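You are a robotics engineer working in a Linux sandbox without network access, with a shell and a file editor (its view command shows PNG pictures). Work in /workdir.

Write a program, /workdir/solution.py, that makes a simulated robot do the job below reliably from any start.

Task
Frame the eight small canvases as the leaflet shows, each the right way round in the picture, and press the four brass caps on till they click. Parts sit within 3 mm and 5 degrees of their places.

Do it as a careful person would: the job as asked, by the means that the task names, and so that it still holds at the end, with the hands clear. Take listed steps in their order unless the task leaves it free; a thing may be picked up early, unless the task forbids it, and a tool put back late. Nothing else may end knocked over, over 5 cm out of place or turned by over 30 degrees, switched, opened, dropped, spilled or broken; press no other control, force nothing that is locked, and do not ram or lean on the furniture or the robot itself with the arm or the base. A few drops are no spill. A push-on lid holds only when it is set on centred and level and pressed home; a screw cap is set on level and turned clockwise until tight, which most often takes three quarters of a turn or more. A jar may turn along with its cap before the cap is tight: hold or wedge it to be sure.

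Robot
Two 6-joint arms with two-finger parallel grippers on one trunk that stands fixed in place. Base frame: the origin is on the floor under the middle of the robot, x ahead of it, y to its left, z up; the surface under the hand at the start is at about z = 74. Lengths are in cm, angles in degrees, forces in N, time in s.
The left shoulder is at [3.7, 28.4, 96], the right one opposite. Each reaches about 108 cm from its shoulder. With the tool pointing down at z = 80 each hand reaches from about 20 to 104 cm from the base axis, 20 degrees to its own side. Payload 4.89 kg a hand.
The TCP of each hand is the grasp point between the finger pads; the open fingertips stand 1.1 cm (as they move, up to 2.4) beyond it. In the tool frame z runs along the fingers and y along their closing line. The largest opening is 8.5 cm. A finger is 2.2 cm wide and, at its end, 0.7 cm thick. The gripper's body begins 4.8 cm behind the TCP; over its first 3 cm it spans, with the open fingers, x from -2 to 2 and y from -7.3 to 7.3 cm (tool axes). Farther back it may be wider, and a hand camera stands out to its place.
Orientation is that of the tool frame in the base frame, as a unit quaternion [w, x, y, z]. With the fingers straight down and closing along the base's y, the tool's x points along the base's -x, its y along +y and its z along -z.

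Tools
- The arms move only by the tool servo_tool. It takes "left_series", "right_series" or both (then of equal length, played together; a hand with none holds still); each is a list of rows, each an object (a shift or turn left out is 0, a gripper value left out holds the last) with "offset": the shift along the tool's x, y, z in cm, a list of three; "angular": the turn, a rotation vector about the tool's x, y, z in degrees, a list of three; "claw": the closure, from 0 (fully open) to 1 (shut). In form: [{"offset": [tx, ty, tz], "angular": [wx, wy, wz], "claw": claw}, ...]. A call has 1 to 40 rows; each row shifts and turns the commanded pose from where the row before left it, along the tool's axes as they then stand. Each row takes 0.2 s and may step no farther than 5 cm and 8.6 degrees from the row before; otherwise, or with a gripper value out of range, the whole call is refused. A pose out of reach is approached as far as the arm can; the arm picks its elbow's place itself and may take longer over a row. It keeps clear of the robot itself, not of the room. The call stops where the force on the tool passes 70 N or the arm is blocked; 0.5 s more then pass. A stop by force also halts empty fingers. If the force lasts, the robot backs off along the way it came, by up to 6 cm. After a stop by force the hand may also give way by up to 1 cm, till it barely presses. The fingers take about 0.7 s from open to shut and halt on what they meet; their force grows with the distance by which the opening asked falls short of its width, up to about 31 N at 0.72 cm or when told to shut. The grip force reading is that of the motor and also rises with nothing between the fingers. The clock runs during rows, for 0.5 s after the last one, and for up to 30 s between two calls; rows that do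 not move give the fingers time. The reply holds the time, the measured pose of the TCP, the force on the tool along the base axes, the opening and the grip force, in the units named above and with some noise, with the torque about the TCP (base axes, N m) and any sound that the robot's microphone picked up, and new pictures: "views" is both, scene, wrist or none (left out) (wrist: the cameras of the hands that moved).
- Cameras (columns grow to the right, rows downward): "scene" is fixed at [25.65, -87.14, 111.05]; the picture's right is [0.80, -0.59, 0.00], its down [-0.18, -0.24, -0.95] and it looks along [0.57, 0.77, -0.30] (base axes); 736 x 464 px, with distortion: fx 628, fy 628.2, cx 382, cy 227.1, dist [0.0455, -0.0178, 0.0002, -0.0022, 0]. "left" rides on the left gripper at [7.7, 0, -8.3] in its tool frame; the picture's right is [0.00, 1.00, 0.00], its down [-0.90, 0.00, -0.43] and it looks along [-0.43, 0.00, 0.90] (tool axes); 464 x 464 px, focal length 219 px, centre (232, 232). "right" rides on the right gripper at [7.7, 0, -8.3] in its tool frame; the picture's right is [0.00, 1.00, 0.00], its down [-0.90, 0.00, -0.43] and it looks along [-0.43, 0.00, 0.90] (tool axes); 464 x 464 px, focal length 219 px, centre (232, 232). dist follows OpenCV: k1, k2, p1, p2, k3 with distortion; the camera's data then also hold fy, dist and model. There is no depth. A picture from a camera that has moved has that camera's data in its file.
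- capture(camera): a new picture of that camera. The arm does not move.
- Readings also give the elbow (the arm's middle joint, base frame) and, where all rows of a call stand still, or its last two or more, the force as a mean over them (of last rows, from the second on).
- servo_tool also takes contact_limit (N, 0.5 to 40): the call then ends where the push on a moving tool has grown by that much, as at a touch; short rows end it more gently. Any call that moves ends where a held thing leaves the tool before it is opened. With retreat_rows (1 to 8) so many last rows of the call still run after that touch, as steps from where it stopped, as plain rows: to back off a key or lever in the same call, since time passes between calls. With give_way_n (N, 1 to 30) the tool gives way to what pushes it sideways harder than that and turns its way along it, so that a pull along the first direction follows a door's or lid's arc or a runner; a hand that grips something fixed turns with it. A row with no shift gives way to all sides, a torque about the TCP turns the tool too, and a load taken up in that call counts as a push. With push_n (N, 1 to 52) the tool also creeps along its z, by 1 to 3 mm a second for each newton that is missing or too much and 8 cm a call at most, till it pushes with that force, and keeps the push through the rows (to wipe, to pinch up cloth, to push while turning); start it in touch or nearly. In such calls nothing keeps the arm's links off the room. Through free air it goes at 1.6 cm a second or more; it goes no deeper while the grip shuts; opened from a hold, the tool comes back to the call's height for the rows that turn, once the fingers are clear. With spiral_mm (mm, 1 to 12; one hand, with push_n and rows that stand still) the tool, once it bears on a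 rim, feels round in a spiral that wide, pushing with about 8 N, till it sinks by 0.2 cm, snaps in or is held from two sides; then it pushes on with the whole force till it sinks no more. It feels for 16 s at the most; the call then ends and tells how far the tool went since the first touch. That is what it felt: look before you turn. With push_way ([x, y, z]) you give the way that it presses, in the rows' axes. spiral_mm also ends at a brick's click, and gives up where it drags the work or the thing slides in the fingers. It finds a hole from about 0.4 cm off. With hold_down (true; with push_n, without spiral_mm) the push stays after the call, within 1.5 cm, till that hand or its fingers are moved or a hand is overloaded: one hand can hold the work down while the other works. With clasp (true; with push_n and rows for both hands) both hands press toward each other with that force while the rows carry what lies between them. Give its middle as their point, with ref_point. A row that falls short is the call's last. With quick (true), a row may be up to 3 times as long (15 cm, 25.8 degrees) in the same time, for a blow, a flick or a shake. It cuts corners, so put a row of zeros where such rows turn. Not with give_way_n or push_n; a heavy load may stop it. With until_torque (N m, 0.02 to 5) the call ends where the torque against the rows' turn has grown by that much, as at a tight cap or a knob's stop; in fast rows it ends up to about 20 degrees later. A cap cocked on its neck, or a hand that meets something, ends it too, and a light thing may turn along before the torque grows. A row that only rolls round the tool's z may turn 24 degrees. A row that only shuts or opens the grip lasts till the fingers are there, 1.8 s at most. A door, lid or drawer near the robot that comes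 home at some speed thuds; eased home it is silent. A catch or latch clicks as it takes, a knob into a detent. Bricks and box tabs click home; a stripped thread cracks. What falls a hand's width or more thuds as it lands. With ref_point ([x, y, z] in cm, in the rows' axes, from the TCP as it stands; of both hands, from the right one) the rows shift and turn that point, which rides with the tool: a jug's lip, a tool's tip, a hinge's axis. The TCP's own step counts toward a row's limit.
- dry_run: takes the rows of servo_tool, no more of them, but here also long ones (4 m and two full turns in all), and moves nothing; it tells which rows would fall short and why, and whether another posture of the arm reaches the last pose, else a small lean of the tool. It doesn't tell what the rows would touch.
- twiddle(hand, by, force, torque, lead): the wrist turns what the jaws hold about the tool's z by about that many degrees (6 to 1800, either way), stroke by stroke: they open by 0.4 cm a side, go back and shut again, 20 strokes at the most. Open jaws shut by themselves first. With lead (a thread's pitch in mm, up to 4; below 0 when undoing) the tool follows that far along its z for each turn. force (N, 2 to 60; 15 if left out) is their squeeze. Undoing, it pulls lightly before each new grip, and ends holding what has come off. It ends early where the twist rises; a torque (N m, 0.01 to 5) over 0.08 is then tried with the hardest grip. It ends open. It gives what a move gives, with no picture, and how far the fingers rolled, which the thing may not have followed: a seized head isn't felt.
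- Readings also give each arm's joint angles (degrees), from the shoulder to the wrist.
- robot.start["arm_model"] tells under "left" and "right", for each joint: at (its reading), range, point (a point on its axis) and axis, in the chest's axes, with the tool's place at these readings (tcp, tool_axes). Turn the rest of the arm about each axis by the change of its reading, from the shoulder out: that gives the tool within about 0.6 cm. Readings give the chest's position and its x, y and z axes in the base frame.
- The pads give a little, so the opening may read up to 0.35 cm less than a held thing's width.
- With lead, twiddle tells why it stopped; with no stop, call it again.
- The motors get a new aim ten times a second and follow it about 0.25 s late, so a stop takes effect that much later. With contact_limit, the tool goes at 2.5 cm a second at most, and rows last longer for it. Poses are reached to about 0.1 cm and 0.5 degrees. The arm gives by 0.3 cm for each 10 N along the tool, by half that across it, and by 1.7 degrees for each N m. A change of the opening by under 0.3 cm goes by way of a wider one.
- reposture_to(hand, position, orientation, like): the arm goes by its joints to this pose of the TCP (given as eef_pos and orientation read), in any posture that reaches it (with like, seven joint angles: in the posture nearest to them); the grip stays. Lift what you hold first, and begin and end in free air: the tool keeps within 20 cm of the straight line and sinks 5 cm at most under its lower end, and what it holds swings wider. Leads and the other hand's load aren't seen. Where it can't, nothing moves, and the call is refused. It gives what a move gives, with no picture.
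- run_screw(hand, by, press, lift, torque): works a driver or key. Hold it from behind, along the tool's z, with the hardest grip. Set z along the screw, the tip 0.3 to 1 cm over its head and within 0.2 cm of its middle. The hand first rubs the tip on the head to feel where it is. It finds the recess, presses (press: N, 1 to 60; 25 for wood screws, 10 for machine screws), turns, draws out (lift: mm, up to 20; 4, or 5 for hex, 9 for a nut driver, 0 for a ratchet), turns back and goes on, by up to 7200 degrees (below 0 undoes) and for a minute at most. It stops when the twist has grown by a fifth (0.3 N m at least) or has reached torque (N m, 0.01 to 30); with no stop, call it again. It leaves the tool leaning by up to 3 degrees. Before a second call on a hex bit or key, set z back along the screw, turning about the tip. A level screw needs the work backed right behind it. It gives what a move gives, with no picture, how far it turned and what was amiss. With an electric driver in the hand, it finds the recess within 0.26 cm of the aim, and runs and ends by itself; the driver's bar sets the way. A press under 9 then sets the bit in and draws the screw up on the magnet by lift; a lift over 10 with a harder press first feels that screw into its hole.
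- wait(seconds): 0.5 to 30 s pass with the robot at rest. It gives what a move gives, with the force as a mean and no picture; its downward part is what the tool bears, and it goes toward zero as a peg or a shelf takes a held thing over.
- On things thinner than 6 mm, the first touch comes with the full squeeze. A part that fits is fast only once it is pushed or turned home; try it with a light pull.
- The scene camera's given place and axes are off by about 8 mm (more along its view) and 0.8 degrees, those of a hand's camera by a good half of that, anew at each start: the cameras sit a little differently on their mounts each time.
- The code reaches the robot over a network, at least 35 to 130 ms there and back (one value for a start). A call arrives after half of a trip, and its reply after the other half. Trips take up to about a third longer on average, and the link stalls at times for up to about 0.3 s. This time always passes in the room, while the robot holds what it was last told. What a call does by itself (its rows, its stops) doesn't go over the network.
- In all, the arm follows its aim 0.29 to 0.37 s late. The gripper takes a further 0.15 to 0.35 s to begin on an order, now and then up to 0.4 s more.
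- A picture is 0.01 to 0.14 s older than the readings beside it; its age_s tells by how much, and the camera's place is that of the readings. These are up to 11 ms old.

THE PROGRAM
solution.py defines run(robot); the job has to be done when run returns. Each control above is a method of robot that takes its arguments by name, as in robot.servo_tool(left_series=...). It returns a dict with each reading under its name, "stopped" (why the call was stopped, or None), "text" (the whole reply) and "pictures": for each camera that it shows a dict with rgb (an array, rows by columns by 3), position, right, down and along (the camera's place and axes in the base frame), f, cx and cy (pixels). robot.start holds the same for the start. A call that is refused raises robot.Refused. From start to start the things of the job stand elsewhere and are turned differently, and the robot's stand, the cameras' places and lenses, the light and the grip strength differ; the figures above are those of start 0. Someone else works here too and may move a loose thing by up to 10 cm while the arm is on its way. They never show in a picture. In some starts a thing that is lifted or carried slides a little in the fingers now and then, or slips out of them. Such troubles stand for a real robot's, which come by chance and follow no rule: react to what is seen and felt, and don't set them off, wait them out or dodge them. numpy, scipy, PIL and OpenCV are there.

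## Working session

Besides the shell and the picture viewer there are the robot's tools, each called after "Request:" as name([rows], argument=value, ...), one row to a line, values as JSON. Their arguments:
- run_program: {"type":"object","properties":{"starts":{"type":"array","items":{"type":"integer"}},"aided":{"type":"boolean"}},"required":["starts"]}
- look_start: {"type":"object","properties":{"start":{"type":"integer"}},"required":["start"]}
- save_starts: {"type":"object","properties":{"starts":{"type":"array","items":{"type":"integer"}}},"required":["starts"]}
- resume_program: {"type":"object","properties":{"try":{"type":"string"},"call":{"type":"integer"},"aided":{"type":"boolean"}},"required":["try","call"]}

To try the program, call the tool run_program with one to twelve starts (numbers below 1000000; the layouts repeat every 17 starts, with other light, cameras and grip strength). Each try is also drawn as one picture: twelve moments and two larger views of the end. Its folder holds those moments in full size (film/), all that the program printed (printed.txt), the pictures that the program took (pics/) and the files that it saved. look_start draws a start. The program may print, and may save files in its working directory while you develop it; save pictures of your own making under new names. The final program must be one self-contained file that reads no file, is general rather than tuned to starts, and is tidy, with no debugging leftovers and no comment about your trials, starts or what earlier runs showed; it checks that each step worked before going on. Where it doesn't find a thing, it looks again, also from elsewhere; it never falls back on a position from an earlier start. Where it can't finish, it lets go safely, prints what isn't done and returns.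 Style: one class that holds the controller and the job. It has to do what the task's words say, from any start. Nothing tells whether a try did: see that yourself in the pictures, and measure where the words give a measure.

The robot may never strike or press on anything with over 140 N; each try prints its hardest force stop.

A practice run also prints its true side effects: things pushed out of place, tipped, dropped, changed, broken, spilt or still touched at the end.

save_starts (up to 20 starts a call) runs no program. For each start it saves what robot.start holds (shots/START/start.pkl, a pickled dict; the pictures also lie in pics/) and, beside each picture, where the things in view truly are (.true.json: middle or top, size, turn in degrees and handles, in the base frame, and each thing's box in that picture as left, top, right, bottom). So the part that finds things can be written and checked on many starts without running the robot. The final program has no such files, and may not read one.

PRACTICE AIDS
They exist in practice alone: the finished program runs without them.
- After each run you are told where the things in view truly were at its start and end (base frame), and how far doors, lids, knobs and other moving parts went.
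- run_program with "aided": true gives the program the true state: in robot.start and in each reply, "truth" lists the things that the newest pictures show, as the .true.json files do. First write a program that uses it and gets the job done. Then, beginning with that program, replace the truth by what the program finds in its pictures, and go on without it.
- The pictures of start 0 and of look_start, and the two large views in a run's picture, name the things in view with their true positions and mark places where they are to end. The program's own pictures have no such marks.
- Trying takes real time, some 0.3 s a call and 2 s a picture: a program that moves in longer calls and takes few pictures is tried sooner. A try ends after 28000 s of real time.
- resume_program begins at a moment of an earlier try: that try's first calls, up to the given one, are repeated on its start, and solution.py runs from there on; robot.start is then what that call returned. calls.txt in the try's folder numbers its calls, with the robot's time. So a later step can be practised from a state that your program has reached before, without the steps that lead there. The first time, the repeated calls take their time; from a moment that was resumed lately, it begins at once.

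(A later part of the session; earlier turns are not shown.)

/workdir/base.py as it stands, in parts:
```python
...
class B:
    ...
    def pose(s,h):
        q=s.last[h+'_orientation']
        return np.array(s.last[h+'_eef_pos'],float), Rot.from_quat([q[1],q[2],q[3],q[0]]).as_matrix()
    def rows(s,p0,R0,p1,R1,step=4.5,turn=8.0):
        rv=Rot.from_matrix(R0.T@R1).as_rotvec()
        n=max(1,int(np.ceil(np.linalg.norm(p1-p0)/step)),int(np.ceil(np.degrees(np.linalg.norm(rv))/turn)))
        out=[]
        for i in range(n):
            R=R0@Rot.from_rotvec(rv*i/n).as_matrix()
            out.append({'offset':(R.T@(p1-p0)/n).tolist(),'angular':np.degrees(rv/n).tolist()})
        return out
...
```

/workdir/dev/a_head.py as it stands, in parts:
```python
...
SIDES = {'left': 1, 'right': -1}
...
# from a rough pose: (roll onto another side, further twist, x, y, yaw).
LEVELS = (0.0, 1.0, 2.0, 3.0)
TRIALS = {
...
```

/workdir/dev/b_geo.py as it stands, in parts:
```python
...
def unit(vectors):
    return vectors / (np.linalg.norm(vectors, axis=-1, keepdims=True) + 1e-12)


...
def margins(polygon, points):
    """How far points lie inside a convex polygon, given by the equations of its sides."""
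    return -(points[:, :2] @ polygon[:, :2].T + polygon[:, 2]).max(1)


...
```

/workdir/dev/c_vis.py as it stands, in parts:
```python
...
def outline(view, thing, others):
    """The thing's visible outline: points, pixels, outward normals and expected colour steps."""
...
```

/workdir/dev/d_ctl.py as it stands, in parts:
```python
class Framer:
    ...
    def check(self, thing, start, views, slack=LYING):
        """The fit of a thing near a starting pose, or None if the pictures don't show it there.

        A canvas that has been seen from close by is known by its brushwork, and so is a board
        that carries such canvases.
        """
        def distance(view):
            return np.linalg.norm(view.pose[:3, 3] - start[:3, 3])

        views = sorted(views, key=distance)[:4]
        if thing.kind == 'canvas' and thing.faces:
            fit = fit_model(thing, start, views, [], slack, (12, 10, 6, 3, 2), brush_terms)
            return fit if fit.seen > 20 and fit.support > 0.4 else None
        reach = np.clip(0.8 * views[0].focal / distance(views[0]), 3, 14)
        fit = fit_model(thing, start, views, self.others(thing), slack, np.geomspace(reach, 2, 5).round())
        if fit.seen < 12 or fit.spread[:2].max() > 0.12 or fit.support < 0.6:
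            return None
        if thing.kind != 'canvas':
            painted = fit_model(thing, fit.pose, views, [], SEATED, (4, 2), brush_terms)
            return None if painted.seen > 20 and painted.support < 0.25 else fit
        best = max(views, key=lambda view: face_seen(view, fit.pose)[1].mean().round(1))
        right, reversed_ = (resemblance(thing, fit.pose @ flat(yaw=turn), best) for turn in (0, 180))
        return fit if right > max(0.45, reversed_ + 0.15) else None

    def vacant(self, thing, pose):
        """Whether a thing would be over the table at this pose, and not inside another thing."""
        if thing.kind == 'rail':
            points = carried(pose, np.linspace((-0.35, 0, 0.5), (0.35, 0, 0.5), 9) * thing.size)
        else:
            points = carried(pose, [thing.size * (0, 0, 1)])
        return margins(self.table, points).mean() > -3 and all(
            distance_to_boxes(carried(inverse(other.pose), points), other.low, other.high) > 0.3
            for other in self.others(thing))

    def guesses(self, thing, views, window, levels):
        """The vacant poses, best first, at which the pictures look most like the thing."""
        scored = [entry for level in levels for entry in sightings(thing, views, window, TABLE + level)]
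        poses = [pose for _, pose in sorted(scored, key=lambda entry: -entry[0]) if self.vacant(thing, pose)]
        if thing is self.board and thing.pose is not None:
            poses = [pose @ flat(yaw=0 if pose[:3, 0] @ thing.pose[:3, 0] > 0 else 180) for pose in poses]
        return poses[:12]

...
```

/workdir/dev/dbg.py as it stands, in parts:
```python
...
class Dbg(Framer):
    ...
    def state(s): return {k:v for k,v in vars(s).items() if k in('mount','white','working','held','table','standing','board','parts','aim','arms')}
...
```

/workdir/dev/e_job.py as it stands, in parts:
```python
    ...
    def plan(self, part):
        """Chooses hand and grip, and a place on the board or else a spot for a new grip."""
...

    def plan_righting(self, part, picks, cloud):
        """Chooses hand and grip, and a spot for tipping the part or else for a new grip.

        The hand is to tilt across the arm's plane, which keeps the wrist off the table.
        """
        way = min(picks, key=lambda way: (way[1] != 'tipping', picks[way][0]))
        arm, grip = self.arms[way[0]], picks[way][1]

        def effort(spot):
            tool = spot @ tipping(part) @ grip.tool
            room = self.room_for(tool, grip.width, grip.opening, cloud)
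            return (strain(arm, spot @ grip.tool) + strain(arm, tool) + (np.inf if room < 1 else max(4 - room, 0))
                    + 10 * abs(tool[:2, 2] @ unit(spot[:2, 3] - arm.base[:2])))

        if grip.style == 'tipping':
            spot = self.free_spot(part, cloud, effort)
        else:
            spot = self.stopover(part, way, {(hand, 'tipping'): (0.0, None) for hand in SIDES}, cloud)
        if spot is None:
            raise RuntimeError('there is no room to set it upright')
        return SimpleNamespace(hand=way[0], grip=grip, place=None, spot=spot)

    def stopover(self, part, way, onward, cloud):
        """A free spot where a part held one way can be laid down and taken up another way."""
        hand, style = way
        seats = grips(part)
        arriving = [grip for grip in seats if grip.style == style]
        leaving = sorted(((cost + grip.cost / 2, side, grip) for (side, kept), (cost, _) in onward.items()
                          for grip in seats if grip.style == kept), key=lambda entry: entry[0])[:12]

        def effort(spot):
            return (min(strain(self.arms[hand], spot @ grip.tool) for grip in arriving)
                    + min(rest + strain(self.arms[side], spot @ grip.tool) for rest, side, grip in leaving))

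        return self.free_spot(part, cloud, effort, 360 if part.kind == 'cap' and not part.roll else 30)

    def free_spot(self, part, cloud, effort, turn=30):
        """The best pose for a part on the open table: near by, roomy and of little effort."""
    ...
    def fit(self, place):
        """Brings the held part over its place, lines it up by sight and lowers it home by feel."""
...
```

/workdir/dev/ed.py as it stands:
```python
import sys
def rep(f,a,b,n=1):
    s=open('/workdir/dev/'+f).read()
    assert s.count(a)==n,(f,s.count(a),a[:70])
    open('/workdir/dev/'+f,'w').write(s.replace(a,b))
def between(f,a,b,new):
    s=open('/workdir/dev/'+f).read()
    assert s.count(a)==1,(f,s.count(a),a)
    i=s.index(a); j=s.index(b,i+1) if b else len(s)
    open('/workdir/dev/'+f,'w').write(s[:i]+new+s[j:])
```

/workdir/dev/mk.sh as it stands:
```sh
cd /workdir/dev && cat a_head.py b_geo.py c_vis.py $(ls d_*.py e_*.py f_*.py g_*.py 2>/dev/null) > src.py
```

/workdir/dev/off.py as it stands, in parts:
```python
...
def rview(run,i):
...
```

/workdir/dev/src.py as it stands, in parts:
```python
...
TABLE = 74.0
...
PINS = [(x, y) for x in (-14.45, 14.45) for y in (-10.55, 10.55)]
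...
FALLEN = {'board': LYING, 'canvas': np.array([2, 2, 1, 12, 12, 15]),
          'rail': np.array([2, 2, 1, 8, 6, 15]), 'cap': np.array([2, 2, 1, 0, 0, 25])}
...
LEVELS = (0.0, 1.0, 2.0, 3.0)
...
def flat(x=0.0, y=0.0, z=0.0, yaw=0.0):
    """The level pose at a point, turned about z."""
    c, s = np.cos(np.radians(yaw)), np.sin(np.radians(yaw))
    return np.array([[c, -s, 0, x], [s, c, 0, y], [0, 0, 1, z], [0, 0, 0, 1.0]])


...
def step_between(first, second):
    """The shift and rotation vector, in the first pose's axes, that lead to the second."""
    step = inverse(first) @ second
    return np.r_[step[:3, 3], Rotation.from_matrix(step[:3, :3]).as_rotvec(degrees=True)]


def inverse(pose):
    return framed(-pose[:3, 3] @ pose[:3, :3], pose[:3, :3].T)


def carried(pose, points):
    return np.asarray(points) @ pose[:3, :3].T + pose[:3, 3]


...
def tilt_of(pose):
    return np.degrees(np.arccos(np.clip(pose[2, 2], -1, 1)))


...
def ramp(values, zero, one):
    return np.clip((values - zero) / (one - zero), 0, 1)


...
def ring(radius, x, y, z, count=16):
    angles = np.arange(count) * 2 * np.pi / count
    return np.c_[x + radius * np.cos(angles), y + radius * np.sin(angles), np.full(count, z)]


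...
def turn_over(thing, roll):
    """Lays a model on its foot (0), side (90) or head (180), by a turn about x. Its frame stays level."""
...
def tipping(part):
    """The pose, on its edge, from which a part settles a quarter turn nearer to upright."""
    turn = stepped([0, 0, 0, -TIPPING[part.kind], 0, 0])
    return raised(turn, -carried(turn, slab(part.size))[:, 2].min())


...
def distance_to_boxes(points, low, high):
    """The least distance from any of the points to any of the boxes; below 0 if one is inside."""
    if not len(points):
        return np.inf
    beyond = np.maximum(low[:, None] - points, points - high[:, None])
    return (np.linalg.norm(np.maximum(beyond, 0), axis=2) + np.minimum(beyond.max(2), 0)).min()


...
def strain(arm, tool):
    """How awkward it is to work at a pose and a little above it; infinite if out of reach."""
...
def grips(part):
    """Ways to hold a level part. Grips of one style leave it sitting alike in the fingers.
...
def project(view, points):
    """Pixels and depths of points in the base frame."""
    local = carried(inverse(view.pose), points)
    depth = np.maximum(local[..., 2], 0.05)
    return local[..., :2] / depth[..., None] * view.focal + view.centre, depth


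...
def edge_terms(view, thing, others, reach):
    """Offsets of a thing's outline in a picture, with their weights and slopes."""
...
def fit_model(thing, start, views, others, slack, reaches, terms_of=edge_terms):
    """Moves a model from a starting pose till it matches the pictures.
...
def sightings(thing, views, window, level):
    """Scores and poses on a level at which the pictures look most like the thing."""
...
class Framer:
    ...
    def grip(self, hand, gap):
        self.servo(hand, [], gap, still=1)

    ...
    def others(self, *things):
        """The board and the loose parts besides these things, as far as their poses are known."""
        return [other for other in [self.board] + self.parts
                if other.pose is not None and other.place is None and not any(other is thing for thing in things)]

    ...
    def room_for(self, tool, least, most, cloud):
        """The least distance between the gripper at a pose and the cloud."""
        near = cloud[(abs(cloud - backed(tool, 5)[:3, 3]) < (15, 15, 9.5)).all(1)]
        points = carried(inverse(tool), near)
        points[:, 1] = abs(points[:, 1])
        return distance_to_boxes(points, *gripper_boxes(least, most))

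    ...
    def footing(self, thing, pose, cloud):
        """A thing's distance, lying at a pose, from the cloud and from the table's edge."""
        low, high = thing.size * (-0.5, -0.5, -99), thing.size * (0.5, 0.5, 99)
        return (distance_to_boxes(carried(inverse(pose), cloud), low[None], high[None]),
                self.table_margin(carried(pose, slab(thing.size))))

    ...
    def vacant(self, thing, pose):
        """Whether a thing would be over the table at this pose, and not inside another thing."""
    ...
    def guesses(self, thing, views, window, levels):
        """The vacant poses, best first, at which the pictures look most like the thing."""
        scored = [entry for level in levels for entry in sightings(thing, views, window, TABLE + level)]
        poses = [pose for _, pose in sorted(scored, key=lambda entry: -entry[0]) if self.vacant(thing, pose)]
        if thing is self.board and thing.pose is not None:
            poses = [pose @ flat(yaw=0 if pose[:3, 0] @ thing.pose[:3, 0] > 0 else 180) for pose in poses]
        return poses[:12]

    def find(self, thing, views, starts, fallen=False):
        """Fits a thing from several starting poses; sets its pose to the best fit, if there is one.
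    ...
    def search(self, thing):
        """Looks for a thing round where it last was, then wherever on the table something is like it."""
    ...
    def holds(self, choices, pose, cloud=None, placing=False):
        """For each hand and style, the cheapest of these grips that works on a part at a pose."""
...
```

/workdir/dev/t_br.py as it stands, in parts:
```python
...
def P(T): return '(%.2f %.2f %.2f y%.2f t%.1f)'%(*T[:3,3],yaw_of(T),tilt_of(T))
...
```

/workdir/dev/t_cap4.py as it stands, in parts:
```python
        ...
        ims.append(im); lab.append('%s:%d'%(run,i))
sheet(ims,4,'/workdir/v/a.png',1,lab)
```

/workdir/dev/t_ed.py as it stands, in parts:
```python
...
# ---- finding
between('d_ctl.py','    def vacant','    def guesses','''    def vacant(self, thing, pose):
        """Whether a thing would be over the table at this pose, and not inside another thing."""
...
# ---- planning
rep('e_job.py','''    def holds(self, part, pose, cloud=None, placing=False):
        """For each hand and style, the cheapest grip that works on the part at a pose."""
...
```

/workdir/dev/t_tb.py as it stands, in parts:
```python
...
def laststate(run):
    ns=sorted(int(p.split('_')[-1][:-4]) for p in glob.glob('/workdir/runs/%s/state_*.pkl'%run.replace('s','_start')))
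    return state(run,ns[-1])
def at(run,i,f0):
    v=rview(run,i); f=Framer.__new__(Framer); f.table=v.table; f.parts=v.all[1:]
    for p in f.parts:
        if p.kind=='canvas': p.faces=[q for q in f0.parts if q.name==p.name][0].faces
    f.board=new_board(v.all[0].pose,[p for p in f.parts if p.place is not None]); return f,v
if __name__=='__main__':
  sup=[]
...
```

```bash
cd /workdir/dev; cat > t_cap.py <<'EOF'
from t_tb import *
import re
def cases():
    out=[]
    for run in ('026s28','026s30','026s31'):
        L=open('/workdir/runs/%s/log.txt'%run.replace('s','_start')).read().split('\n'); last=None; first=False
        for l in L:
            m=re.search(r'SEARCH cap \(([-\d.]+) ([-\d.]+) ([-\d.]+)',l)
            if m: last=[float(x) for x in m.groups()]; first=True
            m=re.search(r'rank cap v(\d+)',l)
            if m and first: out.append((run,int(m.group(1)),last)); first=False
    return out
def setup(run,i,last,f0):
    f,v=at(run,i+2,f0); V=[rview(run,j) for j in (i,i+1,i+2)]
    caps=[p for p in f.parts if p.kind=='cap' and p.place is None]
    cap=min(caps,key=lambda p:np.hypot(*(p.pose[:2,3]-last[:2])))
    T={tuple(t['centre']):t for w in V for t in w.truth if 'cap' in t['name']}
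    return f,V,cap,list(T.values())
if __name__=='__main__':
  F={}
  for k,(run,i,last) in enumerate(cases()):
    if len(sys.argv)>1 and str(k) not in sys.argv[1:]: continue
    if run not in F: F[run]=laststate(run)
    f,V,cap,T=setup(run,i,last,F[run]); x,y=last[:2]; t0=time.time()
    T=[t for t in T if abs(t['centre'][0]-x)<16 and abs(t['centre'][1]-y)<16 and abs(t['centre'][2]-78.4)>.25]
    if len(sys.argv)==1 and not any(t['centre'][2]>75.5 for t in T): continue
    G=f.guesses(cap,V,((x-16,x+16),(y-16,y+16)),LEVELS)
    rk=[min([j for j,g in enumerate(G) if np.hypot(*(g[:2,3]-t['centre'][:2]))<.9],default=-1) for t in T]
    r=f.find(cap,V,G+[cap.pose],True)
    t=min(T,key=lambda t:np.hypot(*(cap.pose[:2,3]-t['centre'][:2])))
    e=carried(cap.pose,cap.size*(0,0,.5))-t['centre']
    print(k,run,i,'nG',len(G),'rank',rk,r,'roll',cap.roll,'t%.0f'%tilt_of(cap.pose),'TRUE',t['centre'],'t',t['tilt'],'err',e.round(1),'' if r and abs(e).max()<.4 else '<<<<','%.0fs'%(time.time()-t0),flush=True)
EOF
timeout 560 python t_cap.py
```

```text
0 026s28 154 nG 12 rank [0] True roll 0 t0 TRUE [72.4, 3.5, 77.5] t 0 err [ 0.1  0.  -0. ]  14s
1 026s28 157 nG 12 rank [0] True roll 0 t0 TRUE [72.4, 3.5, 77.5] t 0 err [ 0.1  0.1 -0.1]  15s
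3 026s28 167 nG 12 rank [0, 1] True roll 90 t0 TRUE [76.5, -8.4, 77.5] t 0 err [ 6.6 16.  -1.4] <<<< 12s
6 026s28 180 nG 11 rank [0] True roll 90 t0 TRUE [76.0, 13.7, 77.5] t 0 err [ 2.  -9.9 -1.4] <<<< 13s
7 026s28 196 nG 12 rank [0] True roll 0 t0 TRUE [76.0, 13.7, 77.5] t 0 err [ 6.8 -6.3 -0.8] <<<< 15s
8 026s28 201 nG 12 rank [0] False roll 0 t0 TRUE [76.0, 13.7, 77.5] t 0 err [-1.2 -5.3 -2.7] <<<< 14s
10 026s28 224 nG 12 rank [0] True roll 90 t0 TRUE [70.6, 10.3, 77.6] t 90 err [-0.   0.  -0.1]  1s
13 026s28 244 nG 12 rank [0] False roll 0 t0 TRUE [68.5, 14.8, 77.4] t 12 err [ 0.8  0.1 -2.6] <<<< 12s
14 026s28 263 nG 12 rank [0] False roll 0 t0 TRUE [68.5, 14.8, 77.4] t 12 err [ 0.8  0.1 -2.6] <<<< 12s
15 026s28 284 nG 12 rank [0, 1] False roll 0 t0 TRUE [74.5, 9.5, 77.7] t 17 err [ 1.4 -0.4 -2.9] <<<< 13s
16 026s28 287 nG 12 rank [0, 1] False roll 90 t0 TRUE [74.5, 9.5, 77.7] t 17 err [ 3.4 -2.1 -1.5] <<<< 13s
17 026s30 128 nG 12 rank [0] True roll 0 t0 TRUE [70.2, 8.9, 77.5] t 0 err [ 0.1  0.1 -0. ]  1s
19 026s30 138 nG 11 rank [2] True roll 0 t0 TRUE [70.0, -3.3, 77.5] t 0 err [ 0.1  0.1 -0. ]  11s
21 026s30 152 nG 12 rank [0] True roll 0 t0 TRUE [79.6, 12.7, 77.5] t 0 err [0. 0. 0.]  1s
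23 026s30 162 nG 12 rank [0] True roll 0 t0 TRUE [75.4, 16.2, 77.2] t 50 err [ 7.6 -9.5 -1. ] <<<< 15s
24 026s30 165 nG 12 rank [0] True roll 90 t0 TRUE [75.4, 16.2, 77.2] t 50 err [-0.1 -0.1 -0.9] <<<< 1s
26 026s30 186 nG 12 rank [0] True roll 0 t0 TRUE [75.4, 16.2, 77.2] t 50 err [0.1 0.1 1.6] <<<< 1s
27 026s30 191 nG 12 rank [0] False roll 0 t0 TRUE [72.1, -5.9, 77.5] t 0 err [-0.1 -0.6 -2.7] <<<< 11s
28 026s30 194 nG 12 rank [2, 0] True roll 90 t0 TRUE [72.1, -5.9, 77.5] t 0 err [ 1.  -1.3 -2.6] <<<< 2s
29 026s30 207 nG 5 rank [0] True roll 90 t0 TRUE [73.2, 1.8, 77.5] t 0 err [-0.  -0.2 -0.2]  6s
30 026s31 145 nG 12 rank [0] False roll 0 t0 TRUE [78.5, -0.1, 77.5] t 0 err [ 0.5 -0.7 -2.7] <<<< 15s
31 026s31 164 nG 12 rank [0] True roll 90 t0 TRUE [78.5, -0.1, 77.5] t 0 err [ 6.5 -2.6 -1.4] <<<< 16s
32 026s31 169 nG 12 rank [2, 0] True roll 90 t0 TRUE [75.9, 2.3, 77.2] t 48 err [ 0.  -0.3 -0.2]  15s
33 026s31 172 nG 12 rank [3, 0] True roll 90 t0 TRUE [75.9, 2.3, 77.2] t 48 err [-0.  -0.2 -0.1]  15s
35 026s31 182 nG 12 rank [0] True roll 0 t0 TRUE [78.8, -0.5, 77.5] t 0 err [ 0.  0. -0.]  14s
36 026s31 185 nG 11 rank [0] True roll 0 t0 TRUE [78.8, -0.5, 77.5] t 0 err [ 0.   0.1 -0. ]  14s
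38 026s31 195 nG 12 rank [0] False roll 0 t0 TRUE [75.3, -4.1, 77.2] t 47 err [-0.   1.4 -2.4] <<<< 14s
40 026s31 219 nG 12 rank [2, 0] True roll 0 t0 TRUE [71.8, -3.0, 77.5] t 0 err [-0. -0. -0.]  13s
42 026s31 233 nG 12 rank [5, 0] True roll 0 t0 TRUE [72.0, 7.0, 77.5] t 0 err [ 0.  -0.  -0.1]  6s
```

```bash
cd /workdir/dev; cat > t_x.py <<'EOF'
from t_cap import *
C=cases(); F={}; rows=[]
for k in (3,6,13,15,23,27,30,38):
    run,i,last=C[k]
    if run not in F: F[run]=laststate(run)
    f,V,cap,T=setup(run,i,last,F[run])
    t=min([t for t in T if t['centre'][2]>75.5],key=lambda t:np.hypot(*(np.array(t['centre'][:2])-last[:2])))
    row=[]
    for v in V:
        px=project(v,np.array(t['centre']))[0]; x,y=np.int32(px)
        im=cv2.getRectSubPix(u8(v.image),(48,48),(float(x),float(y)))
        row.append(cv2.resize(im,None,fx=4,fy=4,interpolation=cv2.INTER_CUBIC))
    rows.append(np.hstack(row))
    cap.pose=flat(*t['centre'][:2],t['centre'][2]-.8)
    turn_over(cap,0)
    r=fit_model(cap,cap.pose,V,f.others(cap),FALLEN['cap'],(4,3,2,2)); print(k,round(r.support,2),r.seen,r.spread[:3],step_between(cap.pose,r.pose)[:3], [ (len(w),w.mean().round(2)) for w in [edge_terms(v,cap,f.others(cap),2)[1] for v in V] if len(w)])
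cv2.imwrite('/workdir/v/a.png',np.hstack([np.vstack(rows[:4]),np.vstack(rows[4:])]))
EOF
python t_x.py
```

```text
3 0.71 99 [0.018 0.019 0.037] [ 0.007 -0.08   0.015] [(35, np.float64(0.69)), (32, np.float64(0.81)), (33, np.float64(0.63))]
6 0.52 87 [0.032 0.025 0.092] [ 0.132 -0.04  -0.155] [(28, np.float64(0.35)), (28, np.float64(0.68)), (32, np.float64(0.66))]
13 0.53 87 [0.02  0.018 0.046] [ 0.058  0.071 -0.021] [(31, np.float64(0.46)), (34, np.float64(0.79)), (25, np.float64(0.83))]
15 0.32 96 [0.018 0.028 0.065] [ 0.064  0.057 -0.051] [(28, np.float64(0.65)), (34, np.float64(0.68)), (32, np.float64(0.6))]
23 0.61 93 [0.019 0.026 0.052] [-0.237  0.023  0.141] [(29, np.float64(0.79)), (29, np.float64(0.75)), (31, np.float64(0.96))]
27 0.54 101 [0.016 0.024 0.048] [ 0.059  0.023 -0.026] [(36, np.float64(0.85)), (32, np.float64(0.63)), (32, np.float64(0.5))]
30 0.44 87 [0.017 0.027 0.06 ] [ 0.058 -0.042 -0.062] [(29, np.float64(0.9)), (34, np.float64(0.83)), (30, np.float64(0.42))]
38 0.44 74 [0.026 0.029 0.112] [ 0.025 -0.011 -0.014] [(22, np.float64(0.66)), (27, np.float64(0.66)), (26, np.float64(0.25))]
```

View /workdir/v/a.png

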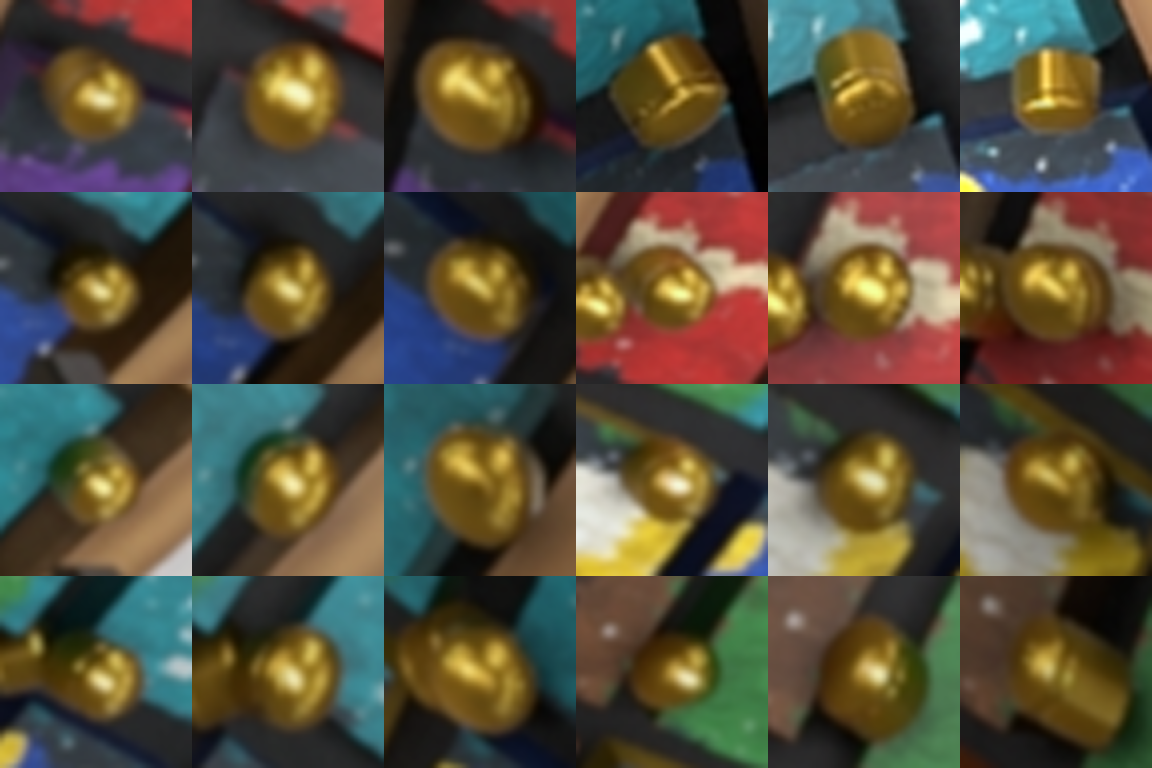

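```bash
cd /workdir/dev; cat > t_x.py <<'EOF'
from t_cap import *
C=cases(); F={}
for k,(run,i,last) in enumerate(C):
    if run not in F: F[run]=laststate(run)
    f,V,cap,T=setup(run,i,last,F[run]); x,y=last[:2]
    if k in (1,7,8,14,16,24,28,31,33,36): continue
    turn_over(cap,0)
    S=sorted([e for l in LEVELS for e in sightings(cap,V,((x-16,x+16),(y-16,y+16)),TABLE+l)],key=lambda e:-e[0])
    def d(p): return min([np.hypot(*(p[:2,3]-t['centre'][:2])) for t in T]+[np.hypot(*((f.board.pose@flat(*q))[:2,3]-p[:2,3])) for q in PINS])
    me=min([t for t in T if abs(t['centre'][2]-78.4)>.25],key=lambda t:np.hypot(*(np.array(t['centre'][:2])-last[:2])),default=None)
    if me is None: continue
    print(k,'z%.1f'%(me['centre'][2]-.8-TABLE),'true',['%.2f@%d'%(s,p[2,3]-TABLE) for s,p in S if np.hypot(*(p[:2,3]-me['centre'][:2]))<1.2],'junk',['%.2f@%d(%.0f,%.0f)'%(s,p[2,3]-TABLE,*(inverse(f.board.pose)@p)[:2,3]) for s,p in S if d(p)>1.5][:3])
EOF
python t_x.py | tr -d "'"
```

```text
0 z2.7 true [0.93@2, 0.89@3, 0.67@1, 0.44@0] junk [0.78@2(-5,2), 0.74@1(-5,3), 0.67@2(-1,3)]
2 z0.0 true [0.92@0, 0.67@1, 0.48@2, 0.40@3] junk []
3 z2.7 true [0.88@3, 0.85@2, 0.63@1, 0.45@0] junk [0.65@2(-1,3), 0.62@1(-1,3), 0.60@2(-1,7)]
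4 z2.7 true [0.56@3, 0.50@2, 0.36@1] junk [0.68@2(-5,2), 0.66@2(-1,3), 0.66@1(-5,2)]
5 z0.0 true [0.93@0, 0.71@1, 0.51@2, 0.46@3] junk [0.66@3(25,-4)]
6 z2.7 true [0.91@3, 0.90@2, 0.69@1] junk [0.77@1(-5,2), 0.75@2(-5,2), 0.71@1(-1,3)]
9 z0.0 true [0.92@0, 0.69@1, 0.48@2, 0.41@3] junk [0.61@1(-6,0), 0.58@2(-7,0), 0.57@3(-6,7)]
10 z2.8 true [0.96@3, 0.88@2, 0.73@1, 0.63@0] junk [0.72@1(-5,3), 0.67@2(-5,2), 0.64@2(-6,-0)]
11 z0.0 true [0.94@0, 0.73@1, 0.50@2, 0.39@3] junk []
12 z0.0 true [0.91@0, 0.69@1, 0.50@2, 0.41@3] junk []
13 z2.6 true [0.87@3, 0.82@2, 0.57@1, 0.33@0] junk [0.76@2(-6,-0), 0.74@1(-5,3), 0.74@1(-6,0)]
15 z2.9 true [0.88@3, 0.83@2, 0.80@1] junk [0.73@2(-5,2), 0.71@1(-5,3), 0.67@2(-1,3)]
17 z2.7 true [0.96@3, 0.92@2, 0.67@1, 0.38@0] junk [0.76@2(-5,2), 0.70@1(-5,3), 0.64@2(-1,3)]
18 z0.0 true [0.94@0, 0.72@1, 0.51@2, 0.43@3] junk []
19 z2.7 true [0.78@3, 0.65@2, 0.51@1, 0.45@0] junk [0.85@1(-5,3), 0.82@0(-6,4), 0.80@2(-5,2)]
20 z0.0 true [0.94@0, 0.74@1, 0.50@2, 0.45@3] junk []
21 z2.7 true [0.79@2, 0.75@3, 0.62@1, 0.50@0] junk [0.74@2(-5,2), 0.72@2(-1,3), 0.67@1(-5,2)]
22 z0.0 true [0.98@0, 0.74@1, 0.52@2, 0.48@3] junk [0.57@3(-6,7), 0.53@3(-6,2), 0.52@2(-6,7)]
23 z2.4 true [0.96@2, 0.81@3, 0.79@1, 0.56@0] junk [0.77@1(-5,3), 0.66@2(-5,2), 0.66@0(-5,3)]
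25 z2.4 true [] junk [0.81@2(13,-3), 0.80@3(13,-3), 0.69@0(-2,9)]
26 z2.4 true [1.00@2, 1.00@0, 1.00@1, 0.99@3] junk [0.74@1(-5,2), 0.70@2(-5,2), 0.64@1(-1,8)]
27 z2.7 true [0.78@3, 0.76@2, 0.60@1, 0.47@0] junk [0.73@2(13,-3), 0.73@3(13,-3), 0.66@0(12,-3)]
29 z2.7 true [0.82@2, 0.81@3, 0.76@1, 0.75@0] junk [0.76@3(13,-3), 0.69@2(12,-3), 0.43@0(13,-2)]
30 z2.7 true [0.74@2, 0.67@3, 0.58@1, 0.41@0] junk [0.69@2(-1,3), 0.65@1(-1,3), 0.62@1(-5,8)]
32 z2.4 true [0.95@2, 0.79@3, 0.77@1, 0.51@0] junk [0.68@2(-1,3), 0.65@1(-1,3), 0.60@2(-5,7)]
34 z0.0 true [0.86@0, 0.63@1, 0.41@2, 0.33@3] junk [0.62@2(-7,2), 0.60@3(-7,2), 0.45@3(-7,4)]
35 z2.7 true [0.74@2, 0.71@3, 0.57@1, 0.37@0] junk [0.73@2(-1,3), 0.68@1(-1,3), 0.67@3(-1,3)]
37 z0.0 true [0.89@0, 0.64@1, 0.40@2, 0.36@3] junk [0.74@2(-23,-2), 0.66@3(-23,-1), 0.51@3(-6,7)]
38 z2.4 true [0.95@2, 0.82@3, 0.76@1, 0.53@0] junk [0.76@2(-5,2), 0.74@2(-1,3), 0.71@1(-5,3)]
39 z0.0 true [0.87@0, 0.66@1, 0.40@3, 0.40@2] junk [0.55@2(-6,2), 0.52@3(-6,7), 0.52@3(-6,4)]
40 z2.7 true [0.83@2, 0.82@3, 0.59@1, 0.33@0] junk [0.76@2(-1,3), 0.75@3(-1,3), 0.72@1(-5,3)]
41 z0.0 true [0.92@0, 0.65@1, 0.43@2, 0.37@3] junk [0.54@3(-7,2), 0.50@3(-22,5), 0.47@2(-7,2)]
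42 z2.7 true [0.76@3, 0.71@2, 0.41@1] junk [0.80@2(-1,3), 0.79@3(-1,2), 0.72@1(-5,3)]
43 z0.0 true [0.92@0, 0.68@1, 0.42@2, 0.35@3] junk [0.55@3(-7,2), 0.51@2(-7,2), 0.45@1(-6,3)]
44 z0.0 true [0.93@0, 0.71@1, 0.49@2, 0.41@3] junk [0.62@3(-7,2), 0.57@2(-7,2), 0.48@1(-6,3)]
```

```bash
cd /workdir/dev; cat > t_y.py <<'EOF'
from t_cap import *
import src
C=cases(); F={}; D=[]
for k,(run,i,last) in enumerate(C):
    if run not in F: F[run]=laststate(run)
    if k in (1,4,7,8,14,16,24,25,26,28,31,33,36): continue
    D.append((k,last,setup(run,i,last,F[run])))
L0=src.likeness
def variant(a,b):
    def lk(image,kind):
        r=L0(image,kind)
        if kind!='cap': return r
        return (r+1)*ramp(image[...,1],a,b)-1
    return lk
for ab in ((9,8),(.9,.75),(.8,.65),(.7,.55)):
    src.likeness=variant(*ab); tr=[];ju=[];tb=[]
    for k,last,(f,V,cap,T) in D:
        x,y=last[:2]; turn_over(cap,0)
        S=sorted([e for l in (0,1,2,2.6,3.3) for e in sightings(cap,V,((x-16,x+16),(y-16,y+16)),TABLE+l)],key=lambda e:-e[0])
        def d(p): return min([np.hypot(*(p[:2,3]-t['centre'][:2])) for t in T]+[np.hypot(*((f.board.pose@flat(*q))[:2,3]-p[:2,3])) for q in PINS+[(13,-3)]])
        me=min([t for t in T if abs(t['centre'][2]-78.4)>.25],key=lambda t:np.hypot(*(np.array(t['centre'][:2])-last[:2])))
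        a=max([s for s,p in S if np.hypot(*(p[:2,3]-me['centre'][:2]))<1.2],default=0); j=max([s for s,p in S if d(p)>1.5],default=0)
        if me['centre'][2]>75.5: tr.append(a); ju.append(j)
        else: tb.append(a)
    print(ab); print(np.round(tr,2)); print(np.round(ju,2)); print(np.round(tb,2))
EOF
python t_y.py | tr -d "'"
```

```text
(9, 8)
[0.95 0.94 0.97 0.95 0.92 0.88 0.96 0.77 0.87 0.96 0.79 0.84 0.77 0.95 0.76 0.95 0.87 0.8 ]
[0.78 0.65 0.77 0.72 0.76 0.73 0.76 0.85 0.74 0.77 0.61 0.   0.69 0.68 0.73 0.76 0.76 0.82]
[0.92 0.93 0.92 0.94 0.91 0.94 0.94 0.98 0.86 0.89 0.87 0.92 0.92 0.93]
(0.9, 0.75)
[0.7  0.72 0.81 0.82 0.74 0.76 0.76 0.57 0.68 0.85 0.59 0.66 0.68 0.91 0.57 0.86 0.68 0.63]
[0.52 0.58 0.66 0.63 0.76 0.51 0.63 0.77 0.6  0.48 0.5  0.   0.64 0.59 0.64 0.74 0.76 0.82]
[0.64 0.66 0.7  0.68 0.67 0.65 0.68 0.66 0.7  0.68 0.67 0.67 0.73 0.74]
(0.8, 0.65)
[0.64 0.61 0.66 0.71 0.64 0.71 0.63 0.48 0.61 0.79 0.5  0.58 0.63 0.85 0.51 0.8  0.63 0.56]
[0.34 0.44 0.42 0.61 0.75 0.49 0.43 0.56 0.56 0.42 0.36 0.   0.62 0.58 0.65 0.74 0.72 0.83]
[0.54 0.54 0.61 0.5  0.57 0.56 0.59 0.59 0.63 0.61 0.61 0.56 0.65 0.64]
(0.7, 0.55)
[0.6  0.5  0.52 0.54 0.53 0.7  0.53 0.4  0.48 0.7  0.41 0.51 0.56 0.76 0.47 0.74 0.56 0.48]
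[0.   0.3  0.   0.58 0.74 0.39 0.   0.38 0.31 0.   0.31 0.   0.32 0.5  0.62 0.73 0.54 0.71]
[0.42 0.43 0.52 0.36 0.47 0.51 0.49 0.51 0.52 0.48 0.49 0.44 0.53 0.49]
```

```bash
cd /workdir/dev; cat > t_y.py <<'EOF'
from t_cap import *
import src
C=cases(); F={}
def clear(f,cap,pose):
    pts=carried(pose,np.r_[ring(0.7,0,0,cap.size[2]/2,8),[cap.size*(0,0,1)]])
    return min(distance_to_boxes(carried(inverse(o.pose),pts),o.low,o.high) for o in f.others(cap))
for k,(run,i,last) in enumerate(C):
    if run not in F: F[run]=laststate(run)
    if k in (1,4,7,8,14,16,24,25,26,28,31,33,36): continue
    f,V,cap,T=setup(run,i,last,F[run])
    me=min([t for t in T if abs(t['centre'][2]-78.4)>.25],key=lambda t:np.hypot(*(np.array(t['centre'][:2])-last[:2])))
    if me['centre'][2]<75.5: continue
    x,y=last[:2]; turn_over(cap,0)
    S=sorted([e for l in (0,1,2,3) for e in sightings(cap,V,((x-16,x+16),(y-16,y+16)),TABLE+l)],key=lambda e:-e[0])
    S=[(s,p) for s,p in S if clear(f,cap,p)>0.05 and f.vacant(cap,p)][:8]
    tr=[];ju=[]
    for s,p in S:
        r=fit_model(cap,p,V,f.others(cap),FALLEN['cap'],(8,6,4,3,2)); c=clear(f,cap,r.pose)
        e=carried(r.pose,cap.size*(0,0,.5))-me['centre']
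        if np.hypot(*e[:2])<1.2: tr.append('%.2f/%.2f c%.1f e%.1f,%.1f'%(s,r.support,c,np.hypot(*e[:2]),e[2]))
        elif c>0.05: ju.append((r.support,'%.2f/%.2f c%.1f'%(s,r.support,c)))
    print(k,tr,'| junk',[j for _,j in sorted(ju)[::-1][:2]],flush=True)
EOF
python t_y.py | tr -d "'"
```

```text
0 [0.93/0.59 c0.9 e0.1,-0.0, 0.89/0.65 c0.9 e0.1,-0.0] | junk [0.56/0.09 c0.3, 0.54/0.08 c2.0]
3 [0.88/0.71 c0.9 e0.1,0.0, 0.85/0.54 c0.6 e0.2,-0.4] | junk [0.84/0.47 c0.7, 0.83/0.10 c2.0]
6 [0.91/0.57 c0.8 e0.1,-0.1, 0.90/0.52 c0.7 e0.1,-0.2] | junk [0.59/0.26 c0.1, 0.58/0.07 c1.8]
10 [0.96/0.70 c1.2 e0.1,0.2, 0.88/0.69 c1.2 e0.1,0.2] | junk [0.52/0.62 c0.3, 0.64/0.40 c0.2]
13 [0.87/0.52 c0.0 e0.1,-0.0] | junk [0.59/0.58 c0.2, 0.76/0.40 c0.2]
15 [0.88/0.30 c1.1 e0.1,-0.0, 0.83/0.29 c1.0 e0.1,-0.1, 0.80/0.31 c0.1 e1.2,-2.0] | junk [0.87/0.47 c0.3]
17 [0.96/0.88 c0.9 e0.1,-0.0, 0.92/0.94 c0.9 e0.1,-0.0] | junk [0.57/0.26 c0.8]
19 [0.78/0.61 c0.9 e0.1,-0.0, 0.65/0.65 c0.9 e0.1,-0.0] | junk [0.80/0.59 c0.3, 0.64/0.44 c1.2]
21 [0.79/0.97 c0.9 e0.0,0.0, 0.75/1.00 c0.9 e0.0,0.0] | junk [0.62/0.20 c0.3, 0.57/0.16 c0.6]
23 [0.96/0.55 c0.7 e0.2,0.1, 0.81/0.57 c0.8 e0.2,0.2] | junk [0.65/0.24 c0.9, 0.49/0.21 c1.5]
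27 [0.78/0.53 c0.9 e0.1,-0.0, 0.76/0.54 c0.9 e0.1,-0.0] | junk [0.73/0.35 c0.1, 0.58/0.10 c0.3]
29 [0.82/0.54 c0.9 e0.0,0.0, 0.81/0.59 c0.9 e0.0,0.0] | junk [0.76/0.23 c0.3, 0.69/0.21 c0.1]
30 [0.74/0.43 c0.8 e0.1,-0.1, 0.67/0.41 c0.9 e0.1,-0.1] | junk [0.53/0.10 c1.9, 0.50/0.08 c1.0]
32 [0.95/0.53 c0.7 e0.2,0.1, 0.79/0.59 c0.7 e0.2,0.1] | junk [0.74/0.38 c0.9, 0.78/0.31 c0.9]
35 [0.74/0.65 c0.9 e0.0,-0.0, 0.71/0.67 c0.9 e0.0,-0.0] | junk [0.73/0.45 c0.9, 0.67/0.40 c0.9]
38 [0.95/0.26 c0.1 e0.4,-0.5, 0.82/0.61 c0.2 e0.4,-0.4] | junk [0.70/0.18 c1.2, 0.52/0.11 c0.2]
40 [0.83/0.81 c0.9 e0.0,-0.0, 0.82/0.91 c0.9 e0.0,-0.0] | junk [0.97/0.47 c0.7, 0.85/0.45 c0.7]
42 [0.76/0.89 c0.8 e0.0,-0.1, 0.71/0.85 c0.8 e0.0,-0.1] | junk [0.89/0.51 c0.8, 0.97/0.27 c0.1]
```

```bash
cd /workdir/dev; cat > t_x.py <<'EOF'
from t_tb import *
f=state('026s29',283); part=[p for p in f.parts if p.roll][0]; print(P(part.pose),P(f.board.pose))
for o in f.others(part): print(o.name,P(o.pose))
cloud=f.cloud(part); picks=f.holds(grips(part),part.pose,cloud)
print({k:round(v[0],1) for k,v in picks.items() if k[1]=='tipping'},len(picks))
way=min(picks,key=lambda way:(way[1]!='tipping',picks[way][0])); arm,grip=f.arms[way[0]],picks[way][1]
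ground=np.unique(np.round(cloud*(1,1,0)),axis=0); n=0
for x,y,yaw in product(range(66,92,3),range(-54,58,3),range(0,360,30)):
    spot=flat(x,y,TABLE,yaw); room,margin=f.footing(part,spot,ground[(abs(ground[:,:2]-(x,y))<20).all(1)])
    if min(room,margin)>=2:
        tool=spot@tipping(part)@grip.tool; n+=1
        if y<25: print(x,y,yaw,'%.1f %.1f'%(room,margin),'%.1f %.1f %.1f'%(strain(arm,spot@grip.tool),strain(arm,tool),f.room_for(tool,grip.width,grip.opening,cloud)))
print(n)
EOF
python t_x.py | head -70
```

```text
(86.92 -17.94 74.00 y0.13 t0.0) (75.64 3.05 74.00 y-90.15 t0.0)
board (75.64 3.05 74.00 y-90.15 t0.0)
short rail (73.77 -44.53 74.00 y112.73 t0.0)
short rail (78.01 -29.39 74.00 y3.24 t0.0)
cap (98.01 -25.34 74.00 y-1.14 t0.0)
cap (94.56 -48.21 74.00 y0.14 t0.0)
cap (97.68 -35.29 74.00 y-0.79 t0.0)
cap (103.08 -26.88 74.00 y-0.08 t0.0)
{('right', 'tipping'): np.float64(0.0)} 15
81 -18 0 4.8 4.6 0.0 inf -1.4
81 -18 180 4.8 4.6 inf 0.6 -1.4
81 24 0 4.8 4.3 inf inf 6.2
81 24 180 4.8 4.3 inf 0.5 -1.4
84 -18 0 4.8 7.6 0.0 inf -1.4
84 -18 30 2.3 9.1 0.0 0.0 -1.5
84 -18 180 4.8 7.6 inf 0.6 -1.5
84 -18 210 2.3 9.1 0.6 inf -1.4
84 24 0 4.8 7.3 inf inf 6.2
84 24 150 2.5 8.8 inf 0.3 -1.5
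84 24 180 4.8 7.3 inf 0.7 -1.4
84 24 330 2.5 8.8 inf inf 3.5
87 -18 0 4.8 10.6 0.0 inf -1.4
87 -18 30 2.3 12.1 0.0 0.0 -1.5
87 -18 180 4.8 10.6 inf 0.6 -1.3
87 -18 210 2.3 12.1 0.6 inf 0.1
87 24 0 2.6 10.3 inf inf 6.2
87 24 150 4.0 11.8 inf 0.3 -1.5
87 24 180 2.6 10.3 inf inf -1.4
87 24 330 4.0 11.8 inf inf 0.5
90 -18 0 3.6 13.6 0.0 inf 0.8
90 -18 180 3.6 13.6 inf 0.6 -1.5
90 -15 30 2.9 15.1 0.1 0.0 -1.4
90 -15 210 2.9 15.1 0.7 inf -0.8
90 21 120 2.9 20.0 inf 0.2 -1.5
90 21 150 2.1 14.8 inf 0.3 -1.4
90 21 300 2.9 20.0 inf inf -1.0
90 21 330 2.1 14.8 inf inf -1.2
90 24 120 4.4 20.0 inf 0.2 -1.4
90 24 300 4.4 20.0 inf inf -2.4
524
```

```bash
cd /workdir/dev; mkdir -p bak/v026; cp a_head.py b_geo.py c_vis.py d_ctl.py e_job.py bak/v026/; cat > t_e.py <<'EOF'
from ed import *
between('e_job.py','    def plan_righting(','    def stopover(','''    def plan_righting(self, part, picks, cloud):
        """Chooses hand and grip, and a spot for tipping the part or else for a new grip."""
        ways = sorted(picks, key=lambda way: picks[way][0])
        onward = {(hand, 'tipping'): (0.0, None) for hand in SIDES}
        for way in [way for way in ways if way in onward]:
            spot = self.tipping_spot(part, self.arms[way[0]], picks[way][1], cloud)
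            if spot is not None:
                return SimpleNamespace(hand=way[0], grip=picks[way][1], place=None, spot=spot)
            ways.remove(way)
            del onward[way]
        spot = self.stopover(part, ways[0], onward, cloud) if ways and onward else None
        if spot is None:
            raise RuntimeError('there is no room to set it upright')
        return SimpleNamespace(hand=ways[0][0], grip=picks[ways[0]][1], place=None, spot=spot)

    def tipping_spot(self, part, arm, grip, cloud):
        """A spot where the hand can tilt across the arm's plane, which keeps the wrist off the table."""
        def effort(spot):
            tool = spot @ tipping(part) @ grip.tool
            room = self.room_for(tool, grip.width, grip.opening, cloud)
            return (strain(arm, spot @ grip.tool) + strain(arm, tool) + (np.inf if room < 1 else max(4 - room, 0))
                    + 10 * abs(tool[:2, 2] @ unit(spot[:2, 3] - arm.base[:2])))

        return self.free_spot(part, cloud, effort)

''')
rep('a_head.py','LEVELS = (0.0, 1.0, 2.0, 3.0)','LEVELS = (0.0, 1.0, 2.0, 2.6, 3.3)')
between('d_ctl.py','    def vacant(','    def guesses(','''    def possible(self, thing, pose):
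        """Whether a thing can lie at this pose: over the table, not in another thing, not in mid-air."""
        along = np.linspace(-0.35, 0.35, 9) if thing.kind == 'rail' else [0]
        points = carried(pose, [(x, 0, 1 if thing.kind in ('board', 'canvas') else 0.5) for x in along] * thing.size)
        room = np.inf
        for other in self.others(thing):
            stout = (other.high - other.low).min(1) > 0.6
            room = min(room, distance_to_boxes(carried(inverse(other.pose), points), other.low[stout], other.high[stout]))
        if thing.kind == 'cap' and (room < 0.5 or min(room, points[0, 2] - TABLE) > 1.25):
            return False
        return room > 0.3 and margins(self.table, points).mean() > -3

''')
rep('d_ctl.py','self.vacant(','self.possible(',2)
rep('d_ctl.py','"""The vacant poses','"""The possible poses')
rep('d_ctl.py',"""        if fit.seen < 12 or fit.spread[:2].max() > 0.12 or fit.support < 0.6:
""","""        mirroring = thing.kind == 'cap' and fit.pose[2, 3] > TABLE + 1.5
        if fit.seen < 12 or fit.spread[:2].max() > 0.12 or fit.support < (0.4 if mirroring else 0.6):
""")
rep('d_ctl.py',"""        that carries such canvases.
""","""        that carries such canvases. A cap on the frame mirrors the paint, which blurs its outline.
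""")
EOF
python t_e.py; sh mk.sh; cat > t_x.py <<'EOF'
from t_tb import *
f=state('026s29',283); part=[p for p in f.parts if p.roll][0]
for _ in range(2):
    t=time.time(); p=f.plan(part); print(p.hand,p.grip.style,P(p.spot),time.time()-t); part.pose=p.spot
EOF
python t_x.py; timeout 560 python t_cap.py
```

```text
0 026s28 154 nG 6 rank [0] True roll 90 t0 TRUE [72.4, 3.5, 77.5] t 0 err [ 0.  -0.1 -0.3]  6s
1 026s28 157 nG 6 rank [0] True roll 0 t0 TRUE [72.4, 3.5, 77.5] t 0 err [ 0.1  0.1 -0.1]  6s
3 026s28 167 nG 8 rank [1, 0] True roll 0 t0 TRUE [76.5, -8.4, 77.5] t 0 err [ 0.  -0.1  0. ]  8s
6 026s28 180 nG 5 rank [0] True roll 0 t0 TRUE [76.0, 13.7, 77.5] t 0 err [ 0.1 -0.  -0.1]  5s
7 026s28 196 nG 6 rank [0] False roll 90 t0 TRUE [76.0, 13.7, 77.5] t 0 err [ 2.5 -9.9 -1.4] <<<< 7s
8 026s28 201 nG 8 rank [0] True roll 90 t0 TRUE [76.0, 13.7, 77.5] t 0 err [ 0.1 -0.  -0.3]  8s
10 026s28 224 nG 7 rank [0] True roll 90 t0 TRUE [70.6, 10.3, 77.6] t 90 err [-0.   0.  -0.1]  1s
13 026s28 244 nG 10 rank [0] True roll 0 t0 TRUE [68.5, 14.8, 77.4] t 12 err [ 0.1  0.1 -0. ]  10s
14 026s28 263 nG 11 rank [0] True roll 0 t0 TRUE [68.5, 14.8, 77.4] t 12 err [ 0.1  0.1 -0. ]  10s
15 026s28 284 nG 9 rank [0, 2] True roll 0 t0 TRUE [68.5, 14.8, 77.4] t 12 err [ 0.  -0.1  0.1]  9s
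16 026s28 287 nG 9 rank [0, 2] True roll 0 t0 TRUE [68.5, 14.8, 77.4] t 12 err [ 0.1 -0.1  0.1]  9s
17 026s30 128 nG 6 rank [0] True roll 0 t0 TRUE [70.2, 8.9, 77.5] t 0 err [ 0.1  0.1 -0. ]  1s
19 026s30 138 nG 6 rank [1] True roll 0 t0 TRUE [70.0, -3.3, 77.5] t 0 err [ 0.1  0.1 -0. ]  5s
21 026s30 152 nG 7 rank [0] True roll 0 t0 TRUE [79.6, 12.7, 77.5] t 0 err [0. 0. 0.]  1s
23 026s30 162 nG 8 rank [0] True roll 90 t0 TRUE [75.4, 16.2, 77.2] t 50 err [-0.1  0.1 -0.2]  8s
24 026s30 165 nG 8 rank [0] True roll 90 t0 TRUE [75.4, 16.2, 77.2] t 50 err [-0.2 -0.   0.2]  9s
26 026s30 186 nG 9 rank [0] True roll 90 t0 TRUE [75.4, 16.2, 77.2] t 50 err [-0.2  0.1  0.1]  6s
27 026s30 191 nG 9 rank [0] True roll 0 t0 TRUE [72.1, -5.9, 77.5] t 0 err [ 0.1  0.  -0. ]  5s
28 026s30 194 nG 12 rank [1, 0] True roll 0 t0 TRUE [72.1, -5.9, 77.5] t 0 err [ 1.1 -1.8 -1.3] <<<< 2s
29 026s30 207 nG 3 rank [0] True roll 90 t0 TRUE [73.2, 1.8, 77.5] t 0 err [-0.  -0.1 -0.2]  3s
30 026s31 145 nG 5 rank [0] True roll 90 t0 TRUE [78.5, -0.1, 77.5] t 0 err [ 0.1 -0.1 -0.1]  4s
31 026s31 164 nG 5 rank [0] True roll 90 t0 TRUE [78.5, -0.1, 77.5] t 0 err [ 0.  -0.2 -0.3]  5s
32 026s31 169 nG 7 rank [1, 0] True roll 90 t0 TRUE [75.9, 2.3, 77.2] t 48 err [-0.1 -0.2 -0. ]  6s
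33 026s31 172 nG 7 rank [2, 0] True roll 90 t0 TRUE [75.9, 2.3, 77.2] t 48 err [-0.  -0.2 -0. ]  6s
35 026s31 182 nG 7 rank [0] True roll 0 t0 TRUE [78.8, -0.5, 77.5] t 0 err [ 0.  0. -0.]  5s
36 026s31 185 nG 6 rank [0] True roll 0 t0 TRUE [78.8, -0.5, 77.5] t 0 err [ 0.   0.1 -0. ]  5s
38 026s31 195 nG 9 rank [0] True roll 90 t0 TRUE [75.3, -4.1, 77.2] t 47 err [ 0.  -0.1 -0.3]  6s
40 026s31 219 nG 7 rank [1, 0] True roll 0 t0 TRUE [71.8, -3.0, 77.5] t 0 err [-0. -0. -0.]  1s
42 026s31 233 nG 8 rank [3, 0] True roll 0 t0 TRUE [72.0, 7.0, 77.5] t 0 err [ 0.  -0.  -0.1]  3sTraceback (most recent call last):
  File "/workdir/dev/t_x.py", line 4, in <module>
    t=time.time(); p=f.plan(part); print(p.hand,p.grip.style,P(p.spot),time.time()-t); part.pose=p.spot
                     ~~~~~~^^^^^^
  File "/workdir/dev/src.py", line 1184, in plan
    return self.plan_righting(part, picks, cloud)
           ~~~~~~~~~~~~~~~~~~^^^^^^^^^^^^^^^^^^^^
  File "/workdir/dev/src.py", line 1215, in plan_righting
    raise RuntimeError('there is no room to set it upright')
RuntimeError: there is no room to set it upright
```

```bash
cd /workdir/dev; cat > t_e.py <<'EOF'
from ed import *
between('e_job.py','    def plan_righting(','    def tipping_spot(','''    def plan_righting(self, part, picks, cloud):
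        """Chooses hand and grip, and a spot for tipping the part or else for a new grip."""
        onward = {(hand, 'tipping'): (0.0, None) for hand in SIDES}
        for way in sorted(picks, key=lambda way: (way[1] != 'tipping', picks[way][0])):
            hand, grip = way[0], picks[way][1]
            if onward.pop(way, None):
                spot = self.tipping_spot(part, self.arms[hand], grip, cloud)
            else:
                spot = self.stopover(part, way, onward, cloud) if onward else None
            if spot is not None:
                return SimpleNamespace(hand=hand, grip=grip, place=None, spot=spot)
        raise RuntimeError('there is no room to set it upright')

''')
EOF
python t_e.py; sh mk.sh; python t_x.py
```

```text
right (0, 24, 0) (66.00 36.00 74.00 y90.00 t0.0) 10.107054948806763
left tipping (81.00 42.00 74.00 y0.00 t0.0) 1.2523391246795654
```

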